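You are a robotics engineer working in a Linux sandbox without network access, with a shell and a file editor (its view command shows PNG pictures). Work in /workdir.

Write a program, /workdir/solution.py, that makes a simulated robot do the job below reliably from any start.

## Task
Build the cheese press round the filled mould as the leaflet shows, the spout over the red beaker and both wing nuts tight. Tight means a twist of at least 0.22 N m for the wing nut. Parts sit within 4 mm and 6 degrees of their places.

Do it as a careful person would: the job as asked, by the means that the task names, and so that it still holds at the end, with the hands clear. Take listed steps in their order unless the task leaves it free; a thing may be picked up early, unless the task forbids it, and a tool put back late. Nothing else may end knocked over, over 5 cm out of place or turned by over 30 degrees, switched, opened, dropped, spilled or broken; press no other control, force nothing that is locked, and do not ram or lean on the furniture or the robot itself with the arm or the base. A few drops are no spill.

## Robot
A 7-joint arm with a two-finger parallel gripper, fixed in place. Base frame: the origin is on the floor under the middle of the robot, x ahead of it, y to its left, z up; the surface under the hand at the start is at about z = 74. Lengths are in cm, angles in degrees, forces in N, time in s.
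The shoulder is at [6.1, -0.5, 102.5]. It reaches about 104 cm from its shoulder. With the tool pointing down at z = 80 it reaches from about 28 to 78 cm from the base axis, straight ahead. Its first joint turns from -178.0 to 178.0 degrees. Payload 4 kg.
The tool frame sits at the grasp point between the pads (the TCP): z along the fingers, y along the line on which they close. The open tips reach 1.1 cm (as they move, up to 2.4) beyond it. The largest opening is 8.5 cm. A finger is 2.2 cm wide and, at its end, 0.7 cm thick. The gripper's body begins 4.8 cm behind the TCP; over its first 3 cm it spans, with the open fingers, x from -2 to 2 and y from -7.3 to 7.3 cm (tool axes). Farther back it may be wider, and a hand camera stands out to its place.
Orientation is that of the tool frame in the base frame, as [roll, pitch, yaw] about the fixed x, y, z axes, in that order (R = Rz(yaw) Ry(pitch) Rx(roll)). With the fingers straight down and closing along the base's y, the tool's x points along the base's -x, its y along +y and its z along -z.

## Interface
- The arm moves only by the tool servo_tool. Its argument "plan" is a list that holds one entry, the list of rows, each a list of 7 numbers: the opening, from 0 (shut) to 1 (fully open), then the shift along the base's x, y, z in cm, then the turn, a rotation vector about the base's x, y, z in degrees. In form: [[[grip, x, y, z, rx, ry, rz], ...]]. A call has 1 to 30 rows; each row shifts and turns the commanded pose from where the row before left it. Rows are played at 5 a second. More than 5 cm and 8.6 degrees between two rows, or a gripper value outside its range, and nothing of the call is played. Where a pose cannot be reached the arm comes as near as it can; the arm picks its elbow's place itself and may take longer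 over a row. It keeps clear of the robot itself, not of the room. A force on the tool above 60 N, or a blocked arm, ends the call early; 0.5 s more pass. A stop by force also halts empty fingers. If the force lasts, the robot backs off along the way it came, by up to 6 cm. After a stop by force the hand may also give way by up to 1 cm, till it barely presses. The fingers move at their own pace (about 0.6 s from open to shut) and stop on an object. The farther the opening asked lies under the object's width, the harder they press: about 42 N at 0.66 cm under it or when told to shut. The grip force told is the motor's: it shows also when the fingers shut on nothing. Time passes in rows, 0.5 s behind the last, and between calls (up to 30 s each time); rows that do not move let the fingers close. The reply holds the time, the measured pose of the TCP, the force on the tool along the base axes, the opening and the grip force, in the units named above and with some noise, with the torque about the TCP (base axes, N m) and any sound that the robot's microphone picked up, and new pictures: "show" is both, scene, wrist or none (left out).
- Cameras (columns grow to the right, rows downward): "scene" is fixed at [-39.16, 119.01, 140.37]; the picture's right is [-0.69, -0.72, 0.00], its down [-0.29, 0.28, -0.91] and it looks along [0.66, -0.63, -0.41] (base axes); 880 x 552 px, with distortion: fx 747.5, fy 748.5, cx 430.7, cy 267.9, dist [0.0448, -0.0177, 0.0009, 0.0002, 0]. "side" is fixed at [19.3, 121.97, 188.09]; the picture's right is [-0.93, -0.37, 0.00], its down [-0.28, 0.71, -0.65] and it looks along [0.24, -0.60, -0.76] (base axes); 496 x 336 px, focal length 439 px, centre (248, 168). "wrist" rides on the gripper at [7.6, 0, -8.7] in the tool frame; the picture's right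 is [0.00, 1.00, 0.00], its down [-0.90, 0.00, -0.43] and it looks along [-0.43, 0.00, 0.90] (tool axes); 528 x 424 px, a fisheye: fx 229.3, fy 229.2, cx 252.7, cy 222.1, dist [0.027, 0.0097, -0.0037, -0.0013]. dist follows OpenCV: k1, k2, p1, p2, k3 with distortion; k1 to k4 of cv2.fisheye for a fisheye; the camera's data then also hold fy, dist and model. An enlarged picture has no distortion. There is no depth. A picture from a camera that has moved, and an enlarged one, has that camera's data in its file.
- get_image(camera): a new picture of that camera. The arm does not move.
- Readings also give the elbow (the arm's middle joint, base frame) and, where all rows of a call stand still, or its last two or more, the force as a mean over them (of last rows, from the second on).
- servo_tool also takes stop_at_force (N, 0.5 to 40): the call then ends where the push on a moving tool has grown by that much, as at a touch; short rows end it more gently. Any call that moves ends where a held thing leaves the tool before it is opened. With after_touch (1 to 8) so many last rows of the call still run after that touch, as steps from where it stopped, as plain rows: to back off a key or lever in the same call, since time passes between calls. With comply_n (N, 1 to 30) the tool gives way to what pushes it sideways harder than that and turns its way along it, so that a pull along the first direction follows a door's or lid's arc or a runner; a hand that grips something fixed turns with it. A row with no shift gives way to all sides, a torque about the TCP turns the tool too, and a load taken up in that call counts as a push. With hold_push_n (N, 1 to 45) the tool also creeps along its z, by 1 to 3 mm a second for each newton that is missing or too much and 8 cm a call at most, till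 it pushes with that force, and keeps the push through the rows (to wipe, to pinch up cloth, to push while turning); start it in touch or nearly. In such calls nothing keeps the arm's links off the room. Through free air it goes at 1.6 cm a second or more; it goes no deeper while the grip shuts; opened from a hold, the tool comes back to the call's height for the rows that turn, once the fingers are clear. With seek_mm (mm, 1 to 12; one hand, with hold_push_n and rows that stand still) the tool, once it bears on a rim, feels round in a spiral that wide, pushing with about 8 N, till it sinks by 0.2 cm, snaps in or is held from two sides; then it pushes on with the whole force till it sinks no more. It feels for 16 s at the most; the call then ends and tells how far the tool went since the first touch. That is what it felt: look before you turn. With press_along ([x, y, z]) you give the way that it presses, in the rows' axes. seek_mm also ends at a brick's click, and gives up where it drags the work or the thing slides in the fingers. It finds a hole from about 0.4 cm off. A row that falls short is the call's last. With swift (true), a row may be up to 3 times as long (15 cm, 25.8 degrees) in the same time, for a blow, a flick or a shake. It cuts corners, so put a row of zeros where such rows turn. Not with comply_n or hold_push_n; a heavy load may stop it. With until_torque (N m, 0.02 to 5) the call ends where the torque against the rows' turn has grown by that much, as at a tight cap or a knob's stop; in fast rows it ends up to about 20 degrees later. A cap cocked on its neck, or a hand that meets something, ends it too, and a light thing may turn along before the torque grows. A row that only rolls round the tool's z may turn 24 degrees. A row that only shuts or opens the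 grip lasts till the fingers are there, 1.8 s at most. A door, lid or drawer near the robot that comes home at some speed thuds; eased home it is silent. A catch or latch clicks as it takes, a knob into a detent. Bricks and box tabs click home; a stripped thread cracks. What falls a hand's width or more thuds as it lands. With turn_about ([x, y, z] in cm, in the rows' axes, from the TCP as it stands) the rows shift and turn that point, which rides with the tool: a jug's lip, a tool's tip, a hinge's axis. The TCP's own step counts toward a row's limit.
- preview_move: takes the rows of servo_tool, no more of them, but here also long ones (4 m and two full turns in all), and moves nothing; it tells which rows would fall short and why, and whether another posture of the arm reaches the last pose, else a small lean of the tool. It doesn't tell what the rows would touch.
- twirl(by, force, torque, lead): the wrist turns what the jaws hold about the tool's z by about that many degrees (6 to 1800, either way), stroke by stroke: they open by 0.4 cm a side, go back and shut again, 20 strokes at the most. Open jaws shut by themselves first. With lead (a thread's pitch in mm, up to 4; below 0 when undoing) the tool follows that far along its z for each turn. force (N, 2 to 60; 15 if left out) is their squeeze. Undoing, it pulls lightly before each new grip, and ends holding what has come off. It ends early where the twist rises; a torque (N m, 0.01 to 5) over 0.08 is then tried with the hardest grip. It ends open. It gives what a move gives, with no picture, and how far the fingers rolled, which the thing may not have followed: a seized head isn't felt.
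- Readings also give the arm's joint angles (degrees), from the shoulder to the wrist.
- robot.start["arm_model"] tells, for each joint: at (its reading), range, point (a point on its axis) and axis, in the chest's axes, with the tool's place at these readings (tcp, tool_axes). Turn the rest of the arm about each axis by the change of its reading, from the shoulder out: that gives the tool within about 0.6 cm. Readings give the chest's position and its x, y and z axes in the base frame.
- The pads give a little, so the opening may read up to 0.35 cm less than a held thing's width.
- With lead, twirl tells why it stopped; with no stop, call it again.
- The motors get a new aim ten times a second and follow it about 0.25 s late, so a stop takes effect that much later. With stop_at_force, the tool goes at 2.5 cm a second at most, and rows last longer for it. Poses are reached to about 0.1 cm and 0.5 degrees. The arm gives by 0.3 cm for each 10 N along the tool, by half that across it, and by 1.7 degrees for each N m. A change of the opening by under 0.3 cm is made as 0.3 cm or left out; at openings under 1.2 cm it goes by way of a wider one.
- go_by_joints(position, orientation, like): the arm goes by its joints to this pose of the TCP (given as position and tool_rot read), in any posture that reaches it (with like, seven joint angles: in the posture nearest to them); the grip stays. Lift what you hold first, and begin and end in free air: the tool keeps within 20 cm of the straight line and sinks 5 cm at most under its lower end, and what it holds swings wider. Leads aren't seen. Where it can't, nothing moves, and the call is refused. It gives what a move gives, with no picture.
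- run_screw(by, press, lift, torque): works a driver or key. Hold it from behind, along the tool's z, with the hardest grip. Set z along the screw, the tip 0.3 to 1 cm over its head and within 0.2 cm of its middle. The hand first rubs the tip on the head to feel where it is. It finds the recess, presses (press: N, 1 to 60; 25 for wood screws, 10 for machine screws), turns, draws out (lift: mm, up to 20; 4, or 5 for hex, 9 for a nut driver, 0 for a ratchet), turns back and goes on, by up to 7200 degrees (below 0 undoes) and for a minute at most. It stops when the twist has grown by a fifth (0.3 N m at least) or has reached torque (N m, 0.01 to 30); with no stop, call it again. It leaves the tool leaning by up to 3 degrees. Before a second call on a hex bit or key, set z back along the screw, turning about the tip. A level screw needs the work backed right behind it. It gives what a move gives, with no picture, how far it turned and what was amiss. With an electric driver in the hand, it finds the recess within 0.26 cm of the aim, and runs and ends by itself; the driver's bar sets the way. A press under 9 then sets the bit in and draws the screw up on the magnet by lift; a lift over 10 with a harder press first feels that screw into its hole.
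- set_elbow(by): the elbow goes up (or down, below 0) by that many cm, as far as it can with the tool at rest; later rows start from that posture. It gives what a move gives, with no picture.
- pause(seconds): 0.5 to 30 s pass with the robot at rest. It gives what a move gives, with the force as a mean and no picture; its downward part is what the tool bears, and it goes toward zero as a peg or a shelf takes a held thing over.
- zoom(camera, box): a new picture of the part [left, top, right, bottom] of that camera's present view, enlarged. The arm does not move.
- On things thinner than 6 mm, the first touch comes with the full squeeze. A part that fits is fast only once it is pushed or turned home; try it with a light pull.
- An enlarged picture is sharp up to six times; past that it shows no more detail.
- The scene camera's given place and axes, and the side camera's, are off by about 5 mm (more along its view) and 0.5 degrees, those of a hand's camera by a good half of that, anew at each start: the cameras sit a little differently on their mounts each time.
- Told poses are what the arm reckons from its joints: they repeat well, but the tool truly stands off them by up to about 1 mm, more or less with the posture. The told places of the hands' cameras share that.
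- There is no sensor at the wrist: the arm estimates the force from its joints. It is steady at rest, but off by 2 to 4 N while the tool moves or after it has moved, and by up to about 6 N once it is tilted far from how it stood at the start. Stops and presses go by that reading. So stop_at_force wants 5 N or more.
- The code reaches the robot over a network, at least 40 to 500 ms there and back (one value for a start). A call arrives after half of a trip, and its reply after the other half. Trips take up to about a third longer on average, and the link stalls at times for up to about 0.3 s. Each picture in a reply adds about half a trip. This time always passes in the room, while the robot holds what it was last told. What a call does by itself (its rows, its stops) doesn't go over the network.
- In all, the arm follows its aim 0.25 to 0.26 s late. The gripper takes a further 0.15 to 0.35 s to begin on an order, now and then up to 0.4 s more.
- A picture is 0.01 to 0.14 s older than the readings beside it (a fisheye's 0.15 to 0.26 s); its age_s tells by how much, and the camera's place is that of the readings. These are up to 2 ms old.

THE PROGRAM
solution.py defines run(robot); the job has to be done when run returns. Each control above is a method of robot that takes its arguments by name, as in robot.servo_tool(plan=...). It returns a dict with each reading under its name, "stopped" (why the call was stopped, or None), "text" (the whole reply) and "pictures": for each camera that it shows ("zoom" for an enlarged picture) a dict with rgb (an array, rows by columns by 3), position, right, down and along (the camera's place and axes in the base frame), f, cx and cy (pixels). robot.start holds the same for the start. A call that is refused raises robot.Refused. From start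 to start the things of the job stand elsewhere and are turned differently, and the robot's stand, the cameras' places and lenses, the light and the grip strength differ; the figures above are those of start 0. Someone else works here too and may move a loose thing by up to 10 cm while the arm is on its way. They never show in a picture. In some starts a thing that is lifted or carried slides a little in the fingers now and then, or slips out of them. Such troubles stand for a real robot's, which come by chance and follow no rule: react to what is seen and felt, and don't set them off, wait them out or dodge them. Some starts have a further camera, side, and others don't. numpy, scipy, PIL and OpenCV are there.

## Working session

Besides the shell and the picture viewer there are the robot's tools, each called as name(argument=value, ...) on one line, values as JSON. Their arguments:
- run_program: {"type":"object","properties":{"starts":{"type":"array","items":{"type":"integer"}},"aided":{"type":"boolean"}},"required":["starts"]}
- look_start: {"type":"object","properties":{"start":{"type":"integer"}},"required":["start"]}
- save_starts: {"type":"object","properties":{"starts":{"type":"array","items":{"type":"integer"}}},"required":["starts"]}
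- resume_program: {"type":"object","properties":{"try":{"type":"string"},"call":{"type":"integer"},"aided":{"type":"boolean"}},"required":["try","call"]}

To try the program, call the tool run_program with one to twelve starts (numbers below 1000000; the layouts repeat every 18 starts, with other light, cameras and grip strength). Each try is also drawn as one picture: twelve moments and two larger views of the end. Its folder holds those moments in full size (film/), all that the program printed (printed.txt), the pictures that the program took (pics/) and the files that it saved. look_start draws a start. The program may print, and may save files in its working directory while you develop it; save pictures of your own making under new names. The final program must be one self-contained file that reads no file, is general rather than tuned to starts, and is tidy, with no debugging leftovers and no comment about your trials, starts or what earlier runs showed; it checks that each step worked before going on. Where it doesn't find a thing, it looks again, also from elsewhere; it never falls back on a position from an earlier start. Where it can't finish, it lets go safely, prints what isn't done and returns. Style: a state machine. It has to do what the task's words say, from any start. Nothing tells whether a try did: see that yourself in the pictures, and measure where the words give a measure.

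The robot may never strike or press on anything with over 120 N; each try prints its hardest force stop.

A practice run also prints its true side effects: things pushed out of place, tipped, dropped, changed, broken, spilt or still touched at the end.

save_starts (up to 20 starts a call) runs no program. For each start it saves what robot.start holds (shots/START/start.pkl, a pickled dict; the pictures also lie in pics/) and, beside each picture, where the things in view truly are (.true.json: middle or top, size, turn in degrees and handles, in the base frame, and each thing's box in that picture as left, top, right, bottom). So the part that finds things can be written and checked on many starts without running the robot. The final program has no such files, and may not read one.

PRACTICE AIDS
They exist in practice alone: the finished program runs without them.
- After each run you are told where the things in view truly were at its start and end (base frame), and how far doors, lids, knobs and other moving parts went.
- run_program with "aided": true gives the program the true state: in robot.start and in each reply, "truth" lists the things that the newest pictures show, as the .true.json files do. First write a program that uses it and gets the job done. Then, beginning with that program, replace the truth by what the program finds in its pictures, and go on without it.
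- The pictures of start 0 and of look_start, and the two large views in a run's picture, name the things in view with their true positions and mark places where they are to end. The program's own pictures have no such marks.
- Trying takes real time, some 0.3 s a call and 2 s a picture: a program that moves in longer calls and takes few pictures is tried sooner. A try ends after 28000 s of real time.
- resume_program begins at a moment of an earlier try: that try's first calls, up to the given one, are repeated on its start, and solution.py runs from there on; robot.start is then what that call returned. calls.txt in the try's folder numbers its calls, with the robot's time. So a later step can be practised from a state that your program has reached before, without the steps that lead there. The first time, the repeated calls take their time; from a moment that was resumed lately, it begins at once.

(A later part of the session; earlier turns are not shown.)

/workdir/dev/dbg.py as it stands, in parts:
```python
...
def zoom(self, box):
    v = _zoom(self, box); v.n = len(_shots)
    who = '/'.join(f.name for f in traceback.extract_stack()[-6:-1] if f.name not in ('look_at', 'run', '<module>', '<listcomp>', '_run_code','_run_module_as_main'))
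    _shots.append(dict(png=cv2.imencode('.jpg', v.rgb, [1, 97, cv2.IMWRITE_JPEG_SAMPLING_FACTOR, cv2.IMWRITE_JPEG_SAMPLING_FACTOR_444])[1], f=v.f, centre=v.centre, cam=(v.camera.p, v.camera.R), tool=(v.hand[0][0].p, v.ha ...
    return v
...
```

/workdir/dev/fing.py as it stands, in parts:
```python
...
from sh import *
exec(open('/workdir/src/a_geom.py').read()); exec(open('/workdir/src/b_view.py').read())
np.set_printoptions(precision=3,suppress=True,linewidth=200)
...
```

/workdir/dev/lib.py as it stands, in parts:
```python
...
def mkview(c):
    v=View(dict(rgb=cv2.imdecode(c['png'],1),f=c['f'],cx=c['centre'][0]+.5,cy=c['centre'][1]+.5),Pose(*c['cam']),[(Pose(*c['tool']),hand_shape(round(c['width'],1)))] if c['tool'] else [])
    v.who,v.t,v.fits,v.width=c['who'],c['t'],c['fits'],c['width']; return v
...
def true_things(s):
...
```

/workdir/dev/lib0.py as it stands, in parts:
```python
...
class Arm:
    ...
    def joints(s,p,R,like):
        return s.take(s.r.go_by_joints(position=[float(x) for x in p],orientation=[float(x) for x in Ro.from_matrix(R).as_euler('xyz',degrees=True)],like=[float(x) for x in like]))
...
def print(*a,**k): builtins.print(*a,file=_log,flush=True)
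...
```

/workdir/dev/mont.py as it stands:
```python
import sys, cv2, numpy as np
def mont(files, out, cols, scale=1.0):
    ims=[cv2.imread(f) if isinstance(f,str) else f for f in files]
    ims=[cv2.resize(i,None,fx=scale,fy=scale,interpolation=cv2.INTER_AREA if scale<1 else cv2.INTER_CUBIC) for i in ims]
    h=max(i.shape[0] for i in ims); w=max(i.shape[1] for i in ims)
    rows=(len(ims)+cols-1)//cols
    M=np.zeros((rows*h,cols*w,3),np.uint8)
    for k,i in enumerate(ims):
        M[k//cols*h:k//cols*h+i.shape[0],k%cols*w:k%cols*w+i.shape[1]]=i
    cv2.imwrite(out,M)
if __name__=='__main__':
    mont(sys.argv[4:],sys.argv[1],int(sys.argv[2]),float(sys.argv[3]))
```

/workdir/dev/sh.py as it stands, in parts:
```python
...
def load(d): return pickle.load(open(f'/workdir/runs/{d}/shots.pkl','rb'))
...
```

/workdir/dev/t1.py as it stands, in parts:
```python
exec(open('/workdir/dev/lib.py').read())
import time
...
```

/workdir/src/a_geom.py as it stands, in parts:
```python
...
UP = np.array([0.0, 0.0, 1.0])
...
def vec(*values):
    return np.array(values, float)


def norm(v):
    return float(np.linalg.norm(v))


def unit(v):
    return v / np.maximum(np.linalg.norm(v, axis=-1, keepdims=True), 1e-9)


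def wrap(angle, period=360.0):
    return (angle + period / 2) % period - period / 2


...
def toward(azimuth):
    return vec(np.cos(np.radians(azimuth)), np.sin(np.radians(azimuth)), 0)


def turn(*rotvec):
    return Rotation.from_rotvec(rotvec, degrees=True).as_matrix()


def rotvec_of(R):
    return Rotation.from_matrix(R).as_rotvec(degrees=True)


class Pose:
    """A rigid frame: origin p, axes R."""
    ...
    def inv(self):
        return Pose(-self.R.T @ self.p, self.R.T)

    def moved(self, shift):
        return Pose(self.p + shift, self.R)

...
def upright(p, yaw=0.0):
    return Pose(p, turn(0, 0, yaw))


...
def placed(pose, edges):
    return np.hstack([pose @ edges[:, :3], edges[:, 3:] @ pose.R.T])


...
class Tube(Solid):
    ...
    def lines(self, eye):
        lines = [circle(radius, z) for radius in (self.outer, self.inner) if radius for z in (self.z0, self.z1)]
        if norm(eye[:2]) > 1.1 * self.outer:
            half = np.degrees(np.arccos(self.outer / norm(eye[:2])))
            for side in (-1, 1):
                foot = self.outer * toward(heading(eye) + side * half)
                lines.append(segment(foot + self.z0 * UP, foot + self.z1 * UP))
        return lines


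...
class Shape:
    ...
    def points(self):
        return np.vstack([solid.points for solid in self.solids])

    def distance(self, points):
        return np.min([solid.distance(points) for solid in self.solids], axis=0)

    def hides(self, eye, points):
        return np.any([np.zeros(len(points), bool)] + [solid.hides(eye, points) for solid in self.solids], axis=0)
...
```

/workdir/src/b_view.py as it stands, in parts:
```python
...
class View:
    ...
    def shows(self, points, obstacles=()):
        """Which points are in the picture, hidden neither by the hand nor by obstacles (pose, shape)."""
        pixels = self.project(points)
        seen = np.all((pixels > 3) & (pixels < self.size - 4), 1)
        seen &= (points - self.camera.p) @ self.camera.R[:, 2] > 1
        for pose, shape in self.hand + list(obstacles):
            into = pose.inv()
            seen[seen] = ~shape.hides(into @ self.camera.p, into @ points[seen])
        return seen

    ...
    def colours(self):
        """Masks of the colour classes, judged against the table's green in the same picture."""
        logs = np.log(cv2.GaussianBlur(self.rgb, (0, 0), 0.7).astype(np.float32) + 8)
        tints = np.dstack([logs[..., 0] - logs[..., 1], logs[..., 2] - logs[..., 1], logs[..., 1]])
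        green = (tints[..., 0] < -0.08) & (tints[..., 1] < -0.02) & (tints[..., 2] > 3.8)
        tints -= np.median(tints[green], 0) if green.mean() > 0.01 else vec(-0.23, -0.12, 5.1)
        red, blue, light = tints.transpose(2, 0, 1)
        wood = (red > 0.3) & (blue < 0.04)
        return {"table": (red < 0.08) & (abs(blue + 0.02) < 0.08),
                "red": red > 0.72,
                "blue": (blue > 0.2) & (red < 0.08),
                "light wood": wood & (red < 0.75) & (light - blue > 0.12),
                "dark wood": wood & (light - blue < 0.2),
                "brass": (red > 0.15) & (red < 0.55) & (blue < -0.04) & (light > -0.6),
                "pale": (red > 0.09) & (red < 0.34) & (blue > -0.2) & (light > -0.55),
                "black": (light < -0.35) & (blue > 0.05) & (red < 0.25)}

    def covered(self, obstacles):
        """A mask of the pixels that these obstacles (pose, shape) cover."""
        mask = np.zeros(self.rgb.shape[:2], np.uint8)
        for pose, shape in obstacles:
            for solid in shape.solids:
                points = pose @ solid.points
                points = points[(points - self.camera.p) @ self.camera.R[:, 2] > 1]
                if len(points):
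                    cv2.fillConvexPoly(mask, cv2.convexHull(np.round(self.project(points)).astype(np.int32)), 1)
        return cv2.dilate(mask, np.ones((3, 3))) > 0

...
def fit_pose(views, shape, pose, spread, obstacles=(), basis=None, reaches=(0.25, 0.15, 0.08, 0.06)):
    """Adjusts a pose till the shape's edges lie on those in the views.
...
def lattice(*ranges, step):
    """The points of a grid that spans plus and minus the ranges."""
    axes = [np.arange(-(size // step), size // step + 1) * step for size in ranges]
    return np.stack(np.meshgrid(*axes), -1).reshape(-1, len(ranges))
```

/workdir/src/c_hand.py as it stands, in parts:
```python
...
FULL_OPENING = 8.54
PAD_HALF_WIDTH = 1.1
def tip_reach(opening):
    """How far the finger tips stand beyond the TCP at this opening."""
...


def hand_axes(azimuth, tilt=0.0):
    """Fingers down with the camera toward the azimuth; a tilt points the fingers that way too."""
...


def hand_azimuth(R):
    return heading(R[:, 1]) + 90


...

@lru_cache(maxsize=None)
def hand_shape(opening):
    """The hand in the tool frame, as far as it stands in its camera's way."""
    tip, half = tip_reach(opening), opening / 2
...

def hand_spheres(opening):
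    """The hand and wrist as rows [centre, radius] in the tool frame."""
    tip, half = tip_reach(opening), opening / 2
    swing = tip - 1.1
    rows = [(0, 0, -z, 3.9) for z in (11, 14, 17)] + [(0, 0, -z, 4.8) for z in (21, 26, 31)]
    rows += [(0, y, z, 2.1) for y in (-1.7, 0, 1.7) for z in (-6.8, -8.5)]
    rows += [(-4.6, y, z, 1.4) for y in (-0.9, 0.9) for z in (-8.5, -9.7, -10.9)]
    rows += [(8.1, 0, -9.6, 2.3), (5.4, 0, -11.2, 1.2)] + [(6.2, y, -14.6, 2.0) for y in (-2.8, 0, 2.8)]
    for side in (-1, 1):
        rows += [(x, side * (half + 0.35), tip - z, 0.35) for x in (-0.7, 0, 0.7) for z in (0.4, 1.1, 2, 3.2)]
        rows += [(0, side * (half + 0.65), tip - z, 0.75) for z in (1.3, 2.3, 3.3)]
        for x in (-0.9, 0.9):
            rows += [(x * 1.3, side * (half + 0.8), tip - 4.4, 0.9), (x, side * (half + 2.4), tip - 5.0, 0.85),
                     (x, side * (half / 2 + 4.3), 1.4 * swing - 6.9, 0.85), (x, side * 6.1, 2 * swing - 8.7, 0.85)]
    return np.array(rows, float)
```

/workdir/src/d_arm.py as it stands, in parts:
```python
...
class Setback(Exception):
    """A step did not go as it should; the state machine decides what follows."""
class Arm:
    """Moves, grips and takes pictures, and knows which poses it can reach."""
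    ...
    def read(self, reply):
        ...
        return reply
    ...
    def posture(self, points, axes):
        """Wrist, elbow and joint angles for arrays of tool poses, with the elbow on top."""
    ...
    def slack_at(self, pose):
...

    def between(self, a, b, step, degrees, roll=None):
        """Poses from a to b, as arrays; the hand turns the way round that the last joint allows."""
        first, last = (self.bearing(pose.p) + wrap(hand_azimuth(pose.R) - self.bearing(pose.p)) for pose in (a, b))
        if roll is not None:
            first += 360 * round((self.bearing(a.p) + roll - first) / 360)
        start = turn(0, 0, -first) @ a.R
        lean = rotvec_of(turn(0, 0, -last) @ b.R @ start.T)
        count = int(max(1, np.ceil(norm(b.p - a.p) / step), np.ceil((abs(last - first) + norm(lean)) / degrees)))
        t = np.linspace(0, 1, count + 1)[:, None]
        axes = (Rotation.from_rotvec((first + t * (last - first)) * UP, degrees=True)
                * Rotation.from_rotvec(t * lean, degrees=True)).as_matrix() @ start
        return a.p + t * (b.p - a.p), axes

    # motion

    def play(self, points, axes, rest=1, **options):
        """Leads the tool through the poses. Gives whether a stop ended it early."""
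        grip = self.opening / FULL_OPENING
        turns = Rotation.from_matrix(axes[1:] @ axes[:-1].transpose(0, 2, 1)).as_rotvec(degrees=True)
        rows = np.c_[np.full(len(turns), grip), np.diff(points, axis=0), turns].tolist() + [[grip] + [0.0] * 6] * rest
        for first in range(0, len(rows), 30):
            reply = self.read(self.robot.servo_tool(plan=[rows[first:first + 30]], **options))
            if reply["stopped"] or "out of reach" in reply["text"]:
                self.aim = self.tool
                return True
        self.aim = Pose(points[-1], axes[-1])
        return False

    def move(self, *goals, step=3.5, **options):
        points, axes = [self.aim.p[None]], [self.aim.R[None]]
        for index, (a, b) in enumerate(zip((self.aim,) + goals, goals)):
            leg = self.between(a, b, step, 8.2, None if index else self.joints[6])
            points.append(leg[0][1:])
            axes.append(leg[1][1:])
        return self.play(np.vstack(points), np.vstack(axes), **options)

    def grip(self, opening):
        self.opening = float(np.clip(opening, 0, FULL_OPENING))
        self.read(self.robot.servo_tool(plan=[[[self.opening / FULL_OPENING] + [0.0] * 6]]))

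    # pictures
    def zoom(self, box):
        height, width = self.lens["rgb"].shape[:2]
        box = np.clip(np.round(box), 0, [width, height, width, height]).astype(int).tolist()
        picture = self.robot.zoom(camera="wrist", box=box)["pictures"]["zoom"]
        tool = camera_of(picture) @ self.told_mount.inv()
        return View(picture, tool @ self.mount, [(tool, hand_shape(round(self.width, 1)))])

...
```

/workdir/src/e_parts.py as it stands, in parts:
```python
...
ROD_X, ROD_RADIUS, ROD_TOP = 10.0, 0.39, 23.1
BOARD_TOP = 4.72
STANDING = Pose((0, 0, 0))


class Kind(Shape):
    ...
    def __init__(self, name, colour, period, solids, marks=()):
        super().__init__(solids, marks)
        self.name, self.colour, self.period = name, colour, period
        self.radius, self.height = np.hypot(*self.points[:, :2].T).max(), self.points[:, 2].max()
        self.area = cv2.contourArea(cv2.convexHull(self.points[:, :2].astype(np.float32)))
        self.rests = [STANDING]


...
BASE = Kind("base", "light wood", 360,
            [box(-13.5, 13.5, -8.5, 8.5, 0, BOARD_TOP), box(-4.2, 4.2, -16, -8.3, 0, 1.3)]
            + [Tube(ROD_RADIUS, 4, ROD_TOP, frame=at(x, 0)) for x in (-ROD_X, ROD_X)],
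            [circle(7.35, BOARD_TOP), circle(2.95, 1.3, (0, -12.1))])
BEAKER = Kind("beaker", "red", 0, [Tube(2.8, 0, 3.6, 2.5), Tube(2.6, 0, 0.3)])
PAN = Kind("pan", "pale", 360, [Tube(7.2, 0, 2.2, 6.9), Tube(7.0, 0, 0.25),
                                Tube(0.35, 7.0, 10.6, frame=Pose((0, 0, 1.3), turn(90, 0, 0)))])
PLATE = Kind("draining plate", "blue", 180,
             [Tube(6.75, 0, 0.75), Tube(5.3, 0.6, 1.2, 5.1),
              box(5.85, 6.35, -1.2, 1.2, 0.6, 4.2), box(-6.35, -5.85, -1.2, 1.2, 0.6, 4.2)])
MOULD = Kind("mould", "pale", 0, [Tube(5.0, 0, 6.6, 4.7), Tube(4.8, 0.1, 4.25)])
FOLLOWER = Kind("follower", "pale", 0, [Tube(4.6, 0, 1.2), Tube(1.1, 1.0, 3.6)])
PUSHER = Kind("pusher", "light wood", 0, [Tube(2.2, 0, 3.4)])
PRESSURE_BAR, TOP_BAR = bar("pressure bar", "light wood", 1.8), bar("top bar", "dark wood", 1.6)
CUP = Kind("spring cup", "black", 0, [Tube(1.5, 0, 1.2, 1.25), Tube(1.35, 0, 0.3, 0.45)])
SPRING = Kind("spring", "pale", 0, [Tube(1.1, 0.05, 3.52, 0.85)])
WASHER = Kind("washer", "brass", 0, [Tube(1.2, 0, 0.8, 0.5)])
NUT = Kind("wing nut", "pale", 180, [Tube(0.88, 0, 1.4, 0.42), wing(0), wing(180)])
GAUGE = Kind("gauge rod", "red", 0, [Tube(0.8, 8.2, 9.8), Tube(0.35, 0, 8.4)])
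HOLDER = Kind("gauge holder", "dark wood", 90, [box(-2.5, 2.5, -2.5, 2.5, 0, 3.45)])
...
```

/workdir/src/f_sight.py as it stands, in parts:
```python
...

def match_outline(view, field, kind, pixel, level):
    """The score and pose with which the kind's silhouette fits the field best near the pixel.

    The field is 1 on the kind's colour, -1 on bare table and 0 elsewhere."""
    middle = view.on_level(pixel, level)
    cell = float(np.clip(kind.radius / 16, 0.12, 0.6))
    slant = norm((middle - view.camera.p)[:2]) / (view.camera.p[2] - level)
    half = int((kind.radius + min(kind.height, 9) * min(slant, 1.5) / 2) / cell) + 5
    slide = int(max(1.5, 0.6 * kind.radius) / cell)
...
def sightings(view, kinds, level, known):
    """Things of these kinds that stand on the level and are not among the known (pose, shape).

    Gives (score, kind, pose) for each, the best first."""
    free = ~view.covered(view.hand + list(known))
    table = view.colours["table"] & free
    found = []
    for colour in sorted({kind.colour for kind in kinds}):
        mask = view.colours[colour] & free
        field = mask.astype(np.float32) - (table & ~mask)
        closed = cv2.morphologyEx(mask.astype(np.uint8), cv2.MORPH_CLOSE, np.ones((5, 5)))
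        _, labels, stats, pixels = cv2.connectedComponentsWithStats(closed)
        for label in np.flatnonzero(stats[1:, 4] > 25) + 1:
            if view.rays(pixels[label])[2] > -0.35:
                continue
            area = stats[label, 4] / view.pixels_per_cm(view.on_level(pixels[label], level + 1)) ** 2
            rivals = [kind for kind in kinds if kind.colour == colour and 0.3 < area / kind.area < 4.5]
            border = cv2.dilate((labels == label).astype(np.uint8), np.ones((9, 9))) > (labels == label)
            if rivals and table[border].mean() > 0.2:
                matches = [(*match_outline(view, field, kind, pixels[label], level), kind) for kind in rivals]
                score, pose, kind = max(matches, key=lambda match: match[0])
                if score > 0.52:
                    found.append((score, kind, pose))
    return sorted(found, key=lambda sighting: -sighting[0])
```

```bash
cd /workdir; python3 - <<'EOF'
p='/workdir/src/a_geom.py'; s=open(p).read()
s=s.rstrip()+'''


class Thing:
    """A shape at a pose. It can stand in a larger shape like a solid."""

    def __init__(self, kind, pose):
        self.kind, self.pose = kind, pose

    @property
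    def points(self):
        return self.pose @ self.kind.points

    def distance(self, points):
        return self.kind.distance(self.pose.inv() @ points)

    def hides(self, eye, points):
        into = self.pose.inv()
        return self.kind.hides(into @ eye, into @ points)

    def edges(self, eye):
        return placed(self.pose, self.kind.edges(self.pose.inv() @ eye))


'''
s=s.replace('''        return np.vstack([solid.points for solid in self.solids])
''','''        return np.vstack([solid.points for solid in self.solids])

    @cached_property
    def bounds(self):
        return self.points.min(0), self.points.max(0)
''')
open(p,'w').write(s)
p='/workdir/src/b_view.py'; s=open(p).read()
s=s.replace('''        for pose, shape in self.hand + list(obstacles):
            into = pose.inv()
            seen[seen] = ~shape.hides(into @ self.camera.p, into @ points[seen])
''','''        for thing in self.hand + list(obstacles):
            seen[seen] = ~thing.hides(self.camera.p, points[seen])
''').replace("nor by obstacles (pose, shape).","nor by the obstacles.")
s=s.replace('''these obstacles (pose, shape) cover''','these things cover').replace('def covered(self, obstacles)','def covered(self, things)').replace('''        for pose, shape in obstacles:
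            for solid in shape.solids:
                points = pose @ solid.points
''','''        for thing in things:
            for solid in thing.kind.solids:
                points = thing.pose @ solid.points
''')
s=s.replace('''wood = (red > 0.3) & (blue < 0.04)''','''wood = (red > 0.3) & (red < 0.78) & (blue < 0.04)''').replace('wood & (red < 0.75) & (light','wood & (light').replace('"red": red > 0.72','"red": red > 0.66')
open(p,'w').write(s)
p='/workdir/src/f_sight.py'; s=open(p).read()
s=s.replace('''are not among the known (pose, shape).

    Gives (score, kind, pose) for each, the best first."""''','''are not among the known ones.

    Gives (merit, thing) for each, the best first; silhouette and edges count 1 each at the most."""''')
s=s.replace('''            if rivals and table[border].mean() > 0.2:
                matches = [(*match_outline(view, field, kind, pixels[label], level), kind) for kind in rivals]
                score, pose, kind = max(matches, key=lambda match: match[0])
                if score > 0.52:
                    found.append((score, kind, pose))
''','''            for kind in rivals if table[border].mean() > 0.2 else ():
                score, pose = match_outline(view, field, kind, pixels[label], level)
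                if score > 0.48:
                    pose, support = fit_pose([view], kind, pose, LYING, known, reaches=(0.5, 0.25, 0.12, 0.07))
                    found.append((score + support, Thing(kind, pose)))
''')
s=s.replace('def match_outline','LYING = vec(0.5, 0.5, 0.01, 0.01, 0.01, 4)\n\n\ndef match_outline',1)
open(p,'w').write(s)
p='/workdir/dev/dbg.py'; s=open(p).read()
s=s.replace("tool=(v.hand[0][0].p, v.hand[0][0].R)","tool=(v.hand[0].pose.p, v.hand[0].pose.R)")
open(p,'w').write(s)
p='/workdir/dev/lib.py'; s=open(p).read()
s=s.replace("[(Pose(*c['tool']),hand_shape(round(c['width'],1)))]","[Thing(hand_shape(round(c['width'],1)),Pose(*c['tool']))]")
open(p,'w').write(s)

p='/workdir/src/d_arm.py'; s=open(p).read()
s=s.replace("[(tool, hand_shape(round(self.width, 1)))]","[Thing(hand_shape(round(self.width, 1)), tool)]")
i=s.index('    def between('); j=s.index('    def grip(')
s=s[:i]+'''    def between(self, a, b, step, degrees, roll=None):
        """Poses from a to b, as arrays. Long ways arch round the shoulder, and the hand turns the
        way round that the last joint allows; roll is that joint's angle at a, where it is known."""
        start, end = self.bearing(a.p), self.bearing(b.p)
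        first, last = start + wrap(hand_azimuth(a.R) - start), end + wrap(hand_azimuth(b.R) - end)
        if roll is not None:
            first += 360 * round((start + roll - first) / 360)
        level = turn(0, 0, -first) @ a.R
        lean = rotvec_of(turn(0, 0, -last) @ b.R @ level.T)
        radii = [norm((pose.p - self.shoulder)[:2]) for pose in (a, b)]
        arches = norm((b.p - a.p)[:2]) > 12
        length = norm(b.p - a.p)
        if arches:
            length = norm(vec(np.radians(end - start) * max(radii), radii[1] - radii[0], b.p[2] - a.p[2]))
        count = int(max(1, np.ceil(length / step), np.ceil(np.hypot(last - first, norm(lean)) / degrees)))
        t = np.linspace(0, 1, count + 1)[:, None]
        axes = (Rotation.from_rotvec((first + t * (last - first)) * UP, degrees=True)
                * Rotation.from_rotvec(t * lean, degrees=True)).as_matrix() @ level
        points = a.p + t * (b.p - a.p)
        if arches:
            angle = np.radians(start + t * (end - start))
            points[:, :2] = self.shoulder[:2] + (radii[0] + t * np.diff(radii)) * np.c_[np.cos(angle), np.sin(angle)]
        return points, axes

    # motion

    def play(self, points, axes, rest=0, **options):
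        """Leads the tool through the poses. Gives whether a stop ended it early."""
        grip = self.opening / FULL_OPENING
        turns = Rotation.from_matrix(axes[1:] @ axes[:-1].transpose(0, 2, 1)).as_rotvec(degrees=True)
        rows = np.c_[np.full(len(turns), grip), np.diff(points, axis=0), turns].tolist() + [[grip] + [0.0] * 6] * rest
        for first in range(0, len(rows), 30):
            reply = self.read(self.robot.servo_tool(plan=[rows[first:first + 30]], **options))
            if reply["stopped"] or "out of reach" in reply["text"]:
                self.aim = self.tool
                if "row's line" in (reply["stopped"] or ""):
                    line = unit(points[-1] - points[0])
                    self.aim = Pose(points[0] + line * (line @ (self.tool.p - points[0])), axes[-1])
                return True
        self.aim = Pose(points[-1], axes[-1])
        return False

    def move(self, *goals, step=3.5, degrees=8.2, **options):
        """Moves from goal to goal, halting briefly at each. Gives whether a stop ended it early."""
        legs = [self.between(a, b, step, degrees, None if index else self.joints[6])
                for index, (a, b) in enumerate(zip((self.aim,) + goals, goals))]
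        return self.play(np.vstack([leg[0] for leg in legs]), np.vstack([leg[1] for leg in legs]), **options)

    def go(self, *goals, **options):
        """Moves through free air, where the arm's reading tells how well it follows its aim."""
        if self.move(*goals, rest=1, **options):
            raise Setback("the arm was stopped on its way: " + (self.reply["stopped"] or "out of reach"))
        twist = rotvec_of(self.tool.R @ self.aim.R.T)
        self.aim = Pose((self.aim.p + 2 * self.tool.p) / 3, turn(*(twist / 2)) @ self.aim.R)

    def feel(self, goal, force, step, enough=0.0):
        """Moves toward the goal till something holds the tool up. Gives how far short it stays."""
        short = np.inf
        while self.move(goal, step=step, stop_at_force=force):
            before, short = short, norm(self.aim.p - goal.p)
            if short < enough or short > before - 0.12:
                return short
        return 0.0

    def raise_elbow(self):
        top = self.posture(self.tool.p[None], self.tool.R[None])[1][0]
        if norm(self.reply["elbow"] - top) > 14:
            self.read(self.robot.set_elbow(by=30))
            self.aim = self.tool

'''+s[j:]
s=s.replace('''        self.read(self.robot.servo_tool(plan=[[[self.opening / FULL_OPENING] + [0.0] * 6]]))
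''','''        self.read(self.robot.servo_tool(plan=[[[self.opening / FULL_OPENING] + [0.0] * 6]]))
''')
open(p,'w').write(s)

p='/workdir/src/c_hand.py'; s=open(p).read()
s=s.replace('''def hand_spheres(opening):
    """The hand and wrist as rows [centre, radius] in the tool frame."""''','''@lru_cache(maxsize=None)
def hand_spheres(opening):
    """The hand and wrist as rows [centre, radius] in the tool frame; all but the pads have some margin."""''')
i=s.index('    for side in (-1, 1):\n        rows += [(x, side * (half + 0.35)')
s=s[:i]+'''    pads = []
    for side in (-1, 1):
        pads += [(x, side * (half + 0.35), tip - z, 0.35) for x in (-0.75, 0, 0.75) for z in (0.35, 1.1, 2, 3.2)]
        pads += [(0, side * (half + 0.65), tip - z, 0.75) for z in (1.3, 2.3, 3.3)]
        for x in (-0.9, 0.9):
            rows += [(x * 1.3, side * (half + 0.8), tip - 4.4, 0.9), (x, side * (half + 2.4), tip - 5.0, 0.85),
                     (x, side * (half / 2 + 4.3), 1.4 * swing - 6.9, 0.85), (x, side * 6.1, 2 * swing - 8.7, 0.85)]
    return np.vstack([pads, np.add(rows, (0, 0, 0, 0.3))])


'''
open(p,'w').write(s)

p='/workdir/src/e_parts.py'; s=open(p).read()
s=s.replace('''        self.rests = [STANDING]
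''','''        self.rests, self.holds = [STANDING], []

    @cached_property
    def spheres(self):
        """Rows [centre, radius] that roughly fill the part."""
        step = 1.5 if self.radius > 3 else 0.8
        low, high = self.bounds
        points = lattice(*(high - low + step) / 2, step=step) + (low + high) / 2
        radii = np.minimum(step / 2, 0.35 - self.distance(points))
        edge = self.points[::1 + len(self.points) // 80]
        return np.vstack([np.c_[points, radii][radii > -0.2], np.c_[edge, np.zeros(len(edge))]])

    def twins(self, pose):
        """The poses in which the part looks just as in this one."""
        return [pose @ upright((0, 0, 0), yaw) for yaw in range(0, 360, self.period or 15)]


class Hold:
    """Where the tool stands in a part's frame to grip it, and how much that way is disliked."""

    def __init__(self, tool, width, gap, cost):
        self.tool, self.width, self.opening, self.cost = tool, width, width + gap, cost


def holds(spot, azimuths, low, high, width, gap, best_tilt, cost=0.0):
    """Holds on an upright face at the spot, with the pads between the heights low and high."""
    pad = lattice(PAD_HALF_WIDTH + 0.01, 0, 1.21, step=0.1) + (tip_reach(width) - 1.2) * UP
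    found = []
    for azimuth in azimuths:
        for tilt in range(-30, 71, 8):
            axes = hand_axes(azimuth, tilt)
            points = pad @ axes.T
            height = low - points[:, 2].min()
            middle = points[points[:, 2] + height < high].mean(0)
            tool = Pose((spot[0] - middle[0], spot[1] - middle[1], height), axes)
            found.append(Hold(tool, width, gap, cost + ((tilt - best_tilt) / 22) ** 2))
    return found


def lying_nut_holds():
    """Holds across the wing tips that keep the fingers off the table, whether the nut lies or stands."""
    found = []
    for lean in range(20, 71, 10):
        for side in (-1, 1):
            along = turn(-lean, 0, 0) @ vec(0, -1, 0) * [1, 1, -1]
            axes = np.transpose([np.cross((side, 0, 0), along), (side, 0, 0), along])
            corners = np.array([(x, 0, tip_reach(NUT_SPAN)) for x in (-PAD_HALF_WIDTH, PAD_HALF_WIDTH)]) @ axes.T
            tool = Pose(vec(0, -0.68, 0.25) - corners.min(0), axes)
            found.append(Hold(tool, NUT_SPAN, 1.8, ((lean - 45) / 30) ** 2))
    return found
''')
s=s.replace('BOARD_TOP = 4.72\n','BOARD_TOP = 4.72\nNUT_SPAN = 4.5\n')
s=s.rstrip()+'''

BEAKER.holds = holds((0, 0), [0], 1.1, 3.6, 5.6, 2.2, 20)
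PAN.holds = [hold for angle in range(-60, 241, 15)
             for hold in holds(7.05 * toward(angle), [angle - 90, angle + 90], 0.7, 2.2, 0.3, 2.1, 5)]
PLATE.holds = (holds((6.1, 0), [-90, 90], 1.7, 4.2, 0.5, 1.9, 10)
               + holds((6.1, 0), [0, 180], 1.6, 4.2, 2.4, 2.0, 10, cost=0.5))
MOULD.holds = holds((4.85, 0), [-90, 90], 4.55, 6.6, 0.3, 2.1, 5)
FOLLOWER.holds = holds((0, 0), [0], 1.5, 3.6, 2.2, 2.0, 20)
PUSHER.holds = holds((0, 0), [0], 0.9, 3.4, 4.4, 2.0, 20)
for _bar in (PRESSURE_BAR, TOP_BAR):
    _bar.holds = [hold for x in (-4, -2, 0, 2, 4)
                  for hold in holds((x, 0), [0], 0.2, _bar.height, 4.0, 1.8, 15, cost=(x / 3) ** 2)]
CUP.holds = holds((0, 0), [0], 0.18, 1.2, 3.0, 1.8, 34)
SPRING.holds = holds((0, 0), [0], 1.3, 3.5, 2.2, 1.8, 34)
WASHER.holds = holds((0, 0), [0], 0.12, 0.8, 2.4, 1.8, 30)
NUT.holds = holds((0, 0), [90], 0.5, 2.35, NUT_SPAN, 1.8, 26)
GAUGE.holds = holds((0, 0), [0], 8.0, 9.8, 1.6, 1.8, 18)
LYING_NUT_HOLDS = lying_nut_holds()


'''
open(p,'w').write(s)
EOF
cat > src/g_plan.py <<'EOF'
# ---------------------------------------------------------------- planning

NO_SPHERES = np.zeros((0, 4))


class Transfer:
    """One carry: the hold, the part's poses at both ends, and how far the hand rises over each."""

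    def __init__(self, cost, hold, source, target, lift, entry):
        self.cost, self.hold, self.source, self.target, self.lift, self.entry = cost, hold, source, target, lift, entry


class Planner:
    """Finds holds and routes that the arm can reach and that touch none of the obstacles."""

    def __init__(self, arm, level, obstacles):
        self.arm, self.level, self.obstacles = arm, level, obstacles

    def gaps(self, centres, radii):
        """How far each sphere is from the table and the obstacles; exact up to 4 cm."""
        radii = np.broadcast_to(radii, centres.shape[:-1])
        gaps = centres[..., 2] - self.level - radii
        low, high = (centres - radii[..., None]).min((0, 1)) - 4, (centres + radii[..., None]).max((0, 1)) + 4
        for thing in self.obstacles:
            first, last = thing.kind.bounds
            middle, half = thing.pose @ ((first + last) / 2), abs(thing.pose.R) @ (last - first) / 2
            if np.all(middle + half > low) and np.all(middle - half < high):
                near = (abs(centres - middle) - half).max(-1) < radii + 4
                gaps[near] = np.minimum(gaps[near], thing.distance(centres[near]) - radii[near])
        return gaps

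    def clearance(self, points, axes, spheres):
        """For each tool pose, the least gap of the forearm and of the spheres that ride with the tool."""
        wrist, elbow, _ = self.arm.posture(points, axes)
        forearm = wrist[:, None] + vec(0.25, 0.5, 0.75)[:, None] * (elbow - wrist)[:, None]
        centres = np.hstack([points[:, None] + spheres[:, :3] @ axes.transpose(0, 2, 1), forearm])
        return self.gaps(centres, np.r_[spheres[:, 3], 6.5, 7.5, 8.5]).min(1)

    def is_free(self, pose, spheres, margin):
        return self.arm.slack_at(pose) > 0 and self.clearance(pose.p[None], pose.R[None], spheres)[0] > margin

    # holds

    def rate(self, poses, hold, rise):
        """The cost of each of the part's poses for this hold, with the hand coming from rise above it."""
        tools = [pose @ hold.tool for pose in poses]
        points, axes = np.array([tool.p for tool in tools]), np.array([tool.R for tool in tools])
        slack = np.minimum(self.arm.slack(points, axes), self.arm.slack(points + rise * UP, axes))
        costs = np.full(len(poses), np.inf)
        rows = np.flatnonzero((slack > 0) & (axes[:, 2, 2] < -0.3))
        if len(rows):
            heights = np.r_[0, np.linspace(1, rise, 2 + int(rise / 2))]
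            column = (points[rows, None] + heights[:, None] * UP).reshape(-1, 3)
            gaps = self.clearance(column, np.repeat(axes[rows], len(heights), 0), hand_spheres(hold.opening))
            gaps = gaps.reshape(len(rows), -1)
            roll = self.arm.posture(points[rows], axes[rows])[2][:, 6]
            cost = 5 * np.maximum(0, 1.1 - gaps[:, 1:].min(1)) + 0.4 * np.maximum(0, 3 - slack[rows]) + (roll / 130) ** 2
            costs[rows] = np.where(gaps.min(1) > 0.05, cost, np.inf)
        return costs

    @staticmethod
    def rise(kind, pose, hold, least):
        """How far the hand has to rise from the hold till the fingers are over the part."""
        tips = (pose @ hold.tool @ hand_spheres(hold.opening)[:, :3])[:, 2].min()
        return max(least, (pose @ kind.points)[:, 2].max() - tips + 1.6)

    def ends(self, kind, poses, holds, least):
        """For each hold that works at one of the poses: its cost, that pose and the hand's rise."""
        found = {}
        for hold in holds:
            rise = self.rise(kind, poses[0], hold, least)
            costs = self.rate(poses, hold, rise)
            if np.isfinite(costs.min()):
                found[hold] = (costs.min(), poses[costs.argmin()], rise)
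        return found

    @staticmethod
    def join(starts, finishes):
        transfers = [Transfer(hold.cost + cost + finishes[hold][0], hold, pose, finishes[hold][1], lift, finishes[hold][2])
                     for hold, (cost, pose, lift) in starts.items() if hold in finishes]
        return min(transfers, key=lambda transfer: transfer.cost, default=None)

    # routes

    def route(self, start, goal, spheres):
        """Poses by way of which the tool gets from the start to the goal, the goal included."""
        arm = self.arm
        nodes = [start, goal]
        for end in (start, goal):
            out, left = toward(arm.bearing(end.p)), toward(arm.bearing(end.p) + 90)
            nodes += [end.moved(a * out + b * left + c * UP) for c in (0, 5, 11, 19)
                      for a, b in ((0, 0), (-8, 0), (-17, 0), (8, 0), (-4, 11), (-4, -11)) if a or b or c]
        for bearing in np.linspace(arm.bearing(start.p), arm.bearing(goal.p), 3):
            for axes in arm.between(start, goal, 1e3, 70)[1]:
                nodes += [Pose(arm.shoulder * [1, 1, 0] + radius * toward(bearing) + (self.level + height) * UP, axes)
                          for radius, height in ((38, 22), (50, 22), (40, 33), (55, 33))]
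        points, axes = np.array([node.p for node in nodes]), np.array([node.R for node in nodes])
        room, slack = self.clearance(points, axes, spheres), arm.slack(points, axes)
        for wanted in (3.0, 1.0):
            keep = np.r_[0, 1, 2 + np.flatnonzero((room[2:] > min(wanted, max(room[:2].min(), 1.0))) & (slack[2:] > 0.5))]
            turns = np.einsum("aij,bij->ab", axes[keep], axes[keep])
            lengths = 6 + np.hypot(np.linalg.norm(points[keep, None] - points[keep], axis=2),
                                   np.degrees(np.arccos(np.clip((turns - 1) / 2, -1, 1))) / 2.5)
            checked = set()
            for _ in range(250):
                total, before = dijkstra(lengths, indices=0, return_predecessors=True)
                if not np.isfinite(total[1]):
                    break
                way = [1]
                while way[0]:
                    way.insert(0, before[way[0]])
                for a, b in zip(way, way[1:]):
                    if (a, b) not in checked:
                        leg = arm.between(nodes[keep[a]], nodes[keep[b]], 1.5, 6, None if a else arm.joints[6])
                        away = np.linalg.norm(leg[0][:, None] - points[:2], axis=2)
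                        allowed = np.minimum(room[:2] - 0.15, 0.7 * room[:2]) + 0.15 * wanted * np.maximum(0, away - 6)
                        needed = np.minimum(wanted, allowed.min(1))
                        if (np.any(arm.slack(*leg)[1:] < min(0, slack[0]))
                                or np.any(self.clearance(*leg, spheres) < needed)):
                            lengths[a, b] = 0
                            break
                        checked.add((a, b))
                else:
                    return [nodes[keep[index]] for index in way[1:]]
        raise Setback("found no free way for the arm")


EOF
cat > dev/t2.py <<'EOF'
exec(open('/workdir/dev/lib.py').read())
import time
class R: pass
Z={'beaker':(0.8,4),'pan':(4.22,2.5),'draining plate':(4.47,3.5),'mould':(5.22,4.5),'follower':(9.47,3.8),'pusher':(13.07-2.4,4),'pressure bar':(14.07,0),'spring cup':(15.87,0),'spring':(16.17,0),'top bar':(19.77,0),'washer':(21.37,0),'wing nut':(22.9,0),'gauge rod':(14.07,8)}
Z['pusher']=(13.07,2)
for s in map(int,sys.argv[1:]):
    r=R(); r.start=pickle.load(open(f'/workdir/shots/{s}/start.pkl','rb')); arm=Arm(r)
    TT=[Thing(k,p) for k,p in true_things(s)]; B=[t for t in TT if t.kind is BASE][0].pose
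    out=[];t0=time.time();done=set()
    for k,x in ((BEAKER,0),(PAN,0),(PLATE,0),(MOULD,0),(FOLLOWER,0),(PUSHER,0),(PRESSURE_BAR,0),(CUP,-10),(CUP,10),(SPRING,-10),(SPRING,10),(TOP_BAR,0),(WASHER,-10),(WASHER,10),(GAUGE,0)):
        c=[t for t in TT if t.kind is k and t not in done]
        if not c: continue
        t=c[0]; done.add(t); z,e=Z[k.name]
        if k is PUSHER: z=13.07
        tg=B@Pose([x,-12.1*(k is BEAKER),z]); e=e or ROD_TOP+.7-z
        P=Planner(arm,74.,[u for u in TT if u is not t and not(k is GAUGE and u.kind is HOLDER)])
        a=P.ends(k,k.twins(t.pose),k.holds,4); b=P.ends(k,k.twins(tg),k.holds,e); j=P.join(a,b)
        if j:
            tl=j.hold.tool; tilt=np.degrees(np.arcsin(tl.R[2,0])); sp=np.vstack([hand_spheres(j.hold.width),np.c_[tl.inv()@k.spheres[:,:3],k.spheres[:,3]]])
            arm.joints[6]=wrap(hand_azimuth((j.source@tl).R)-arm.bearing(j.source.p))
            try: n=len(P.route((j.source@tl).moved(j.lift*UP),(j.target@tl).moved(j.entry*UP),sp))
            except Setback: n='NOROUTE'
            out.append(f'{k.name[:3]}{k.name[-1]} {j.cost:.1f}/{tilt:.0f}/{n}')
        else: out.append(f'{k.name[:3]}{k.name[-1]} X({len(a)},{len(b)})')
        t.pose=tg
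    print(s,f'{time.time()-t0:.0f}s',' | '.join(out),flush=True)
EOF
python3 dev/t2.py 0 1 2 3 8 9 11 15 16
```

```text
0 5s bear 1.1/42/2 | pann 0.5/18/4 | drae 5.3/50/4 | moud 0.0/2/2 | folr 0.0/18/2 | pusr 0.0/18/2 | prer X(0,22) | sprp 0.0/34/2 | sprp 0.7/26/2 | sprg 0.0/34/2 | sprg 0.0/34/2 | topr 0.4/10/2 | wasr 0.0/34/2 | wasr 0.1/26/2 | gaud 0.0/18/2
1 5s bear 1.9/50/2 | pann 0.6/18/4 | drae 4.8/-22/4 | moud 0.0/2/3 | folr 0.0/18/2 | pusr 0.0/18/2 | prer 3.0/10/2 | sprp 0.5/26/2 | sprp 0.0/34/2 | sprg 0.2/26/2 | sprg 0.0/34/2 | topr 0.9/26/2 | wasr 0.0/34/2 | wasr 0.1/26/2 | gaud 0.0/18/2
2 4s bear 3.0/42/2 | pann 1.4/26/2 | drae 6.6/50/3 | moud 0.0/2/2 | folr 0.2/26/2 | pusr 0.2/26/2 | prer X(0,17) | sprp 0.1/34/2 | sprp 0.1/34/2 | sprg 1.2/26/2 | sprg 0.1/34/2 | topr 0.0/18/2 | wasr 0.8/26/2 | wasr 0.0/26/2 | gaud 0.0/18/2
3 5s bear 5.6/58/2 | pann 1.5/26/3 | drae 4.8/50/3 | moud 0.0/2/2 | folr 0.4/26/2 | pusr 0.1/18/2 | prer 2.2/26/2 | sprp 0.1/26/2 | sprp 0.0/34/2 | sprg 0.0/34/2 | sprg 0.0/34/2 | topr 1.1/18/2 | wasr 0.0/26/2 | wasr 0.0/26/2 | gaud 0.0/18/2
8 6s bear 0.1/26/2 | pann 0.4/10/4 | drae 4.9/50/2 | moud 0.0/2/2 | folr 0.0/18/2 | pusr 0.0/18/2 | prer X(0,22) | sprp 0.0/34/2 | sprp 2.5/18/2 | sprg 5.2/-14/2 | sprg 2.5/10/2 | topr 0.9/10/2 | wasr 0.1/26/2 | wasr 1.9/10/2 | gaud 0.0/18/2
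9 5s bear 0.5/34/2 | pann 0.7/18/3 | drae 5.6/50/3 | moud 0.0/2/2 | folr 1.0/34/2 | pusr 0.1/26/2 | prer 3.0/18/3 | sprp 0.0/34/2 | sprp 0.1/34/3 | sprg 0.0/34/2 | sprg 0.0/34/2 | topr 1.6/18/2 | wasr 0.0/34/2 | wasr 0.0/34/2 | gaud 0.0/18/2
11 5s bear X(0,13) | pann 1.1/26/4 | drae X(6,10) | moud 0.1/10/2 | folr 0.0/18/3 | pusr 0.0/18/2 | prer X(7,8) | sprp 0.0/34/2 | sprp 0.0/34/2 | sprg 0.2/26/2 | sprg 0.0/34/2 | topr 1.4/34/2 | wasr 0.0/26/2 | wasr 0.0/26/2 | gaud 0.0/18/2
15 6s bear 0.5/18/4 | pann 0.3/10/2 | drae 6.0/50/3 | moud 0.0/2/2 | folr 0.1/26/2 | pusr 0.0/18/3 | prer 1.4/18/2 | sprp 0.1/34/3 | sprp 0.0/34/2 | sprg 0.0/34/2 | sprg 0.0/34/2 | topr 0.1/10/2 | wasr 1.0/26/2 | wasr 0.0/34/2 | gaud 0.0/18/2
16 5s bear 0.1/18/3 | pann 0.6/18/3 | drae 5.1/50/3 | moud 0.0/2/2 | folr 0.0/18/2 | pusr 0.1/26/2 | prer 2.0/10/2 | sprp 0.1/26/2 | sprp 0.0/34/2 | sprg 1.2/10/2 | sprg 0.0/34/2 | topr 0.4/10/3 | wasr 1.3/34/2 | wasr 0.1/34/2 | gaud 0.0/18/2
```

```bash
cd /workdir; python3 - <<'EOF'
p='/workdir/src/e_parts.py'; s=open(p).read()
s=s.replace('''for x in (-4, -2, 0, 2, 4)
                  for hold in holds((x, 0), [0], 0.2, _bar.height, 4.0, 1.8, 15, cost=(x / 3) ** 2)]''','''for x in (-6, -4, -2, 0, 2, 4, 6) for low, gap, cost in ((0.25, 1.8, 0), (0.7, 1.1, 1))
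                  for hold in holds((x, 0), [0], low, _bar.height, 4.0, gap, 15, cost + (x / 3) ** 2)]''')
open(p,'w').write(s)
exec(open('/workdir/dev/lib.py').read())
class R: pass
s=11
r=R(); r.start=pickle.load(open(f'/workdir/shots/{s}/start.pkl','rb')); arm=Arm(r)
TT=[Thing(k,p) for k,p in true_things(s)]; t=[t for t in TT if t.kind is BEAKER][0]
P=Planner(arm,74.,[u for u in TT if u is not t])
for h in BEAKER.holds[-4:]:
    T=[p@h.tool for p in BEAKER.twins(t.pose)]; pts=np.array([x.p for x in T]); ax=np.array([x.R for x in T])
    sl=arm.slack(pts,ax); i=sl.argmax(); print(np.degrees(np.arcsin(h.tool.R[2,0])),sl[i],arm.slack(pts+4*UP,ax)[i],h.tool.p, P.clearance(pts[i:i+1],ax[i:i+1],hand_spheres(h.opening)), arm.posture(pts[i:i+1],ax[i:i+1]))
EOF
python3 dev/t2.py 0 2 8 11 | grep -o "^[0-9]*\|prer [^|]*\|topr [^|]*" | tr '\n' ' '
```

```text
42.0 -5.3064959100455695 -5.298440963419466 [-0.54  0.    3.32] [1.7] (array([[ 62.39,  54.01, 100.32]]), array([[ 36.37,  29.08, 101.32]]), array([[ 43.77,  91.58,   0.  ,   0.  ,   8.02,  47.03, -12.03]]))
50.0 -2.418655573919807 -2.239952125577858 [-0.63  0.    3.23] [1.64] (array([[59.86, 52.24, 97.12]]), array([[36.13, 29.21, 99.48]]), array([[ 44.13,  94.08,   0.  ,  -0.  ,  11.7 ,  36.85, -15.31]]))
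58.00000000000001 -0.20512792168791805 0.17854386574346393 [-0.7   0.    3.09] [0.55] (array([[57.72, 50.74, 93.49]]), array([[ 36.03,  29.45, 101.51]]), array([[ 44.46,  91.32,   0.  ,  13.45,  24.99,  19.27, -28.79]]))
66.0 1.2184519802208342 1.8340837981881322 [-0.76  0.    2.92] [-0.4] (array([[56.02, 49.55, 89.51]]), array([[ 35.89,  29.6 , 103.12]]), array([[  44.74,   89.13,    0.  ,   26.52,   98.5 ,    8.99, -102.6 ]]))
0 prer 3.2/10/2  topr 0.4/10/2  2 prer 3.6/18/2  topr 0.0/18/2  8 prer 8.8/2/2  topr 0.9/10/2  11 prer 4.3/26/2  topr 1.4/34/2  
```

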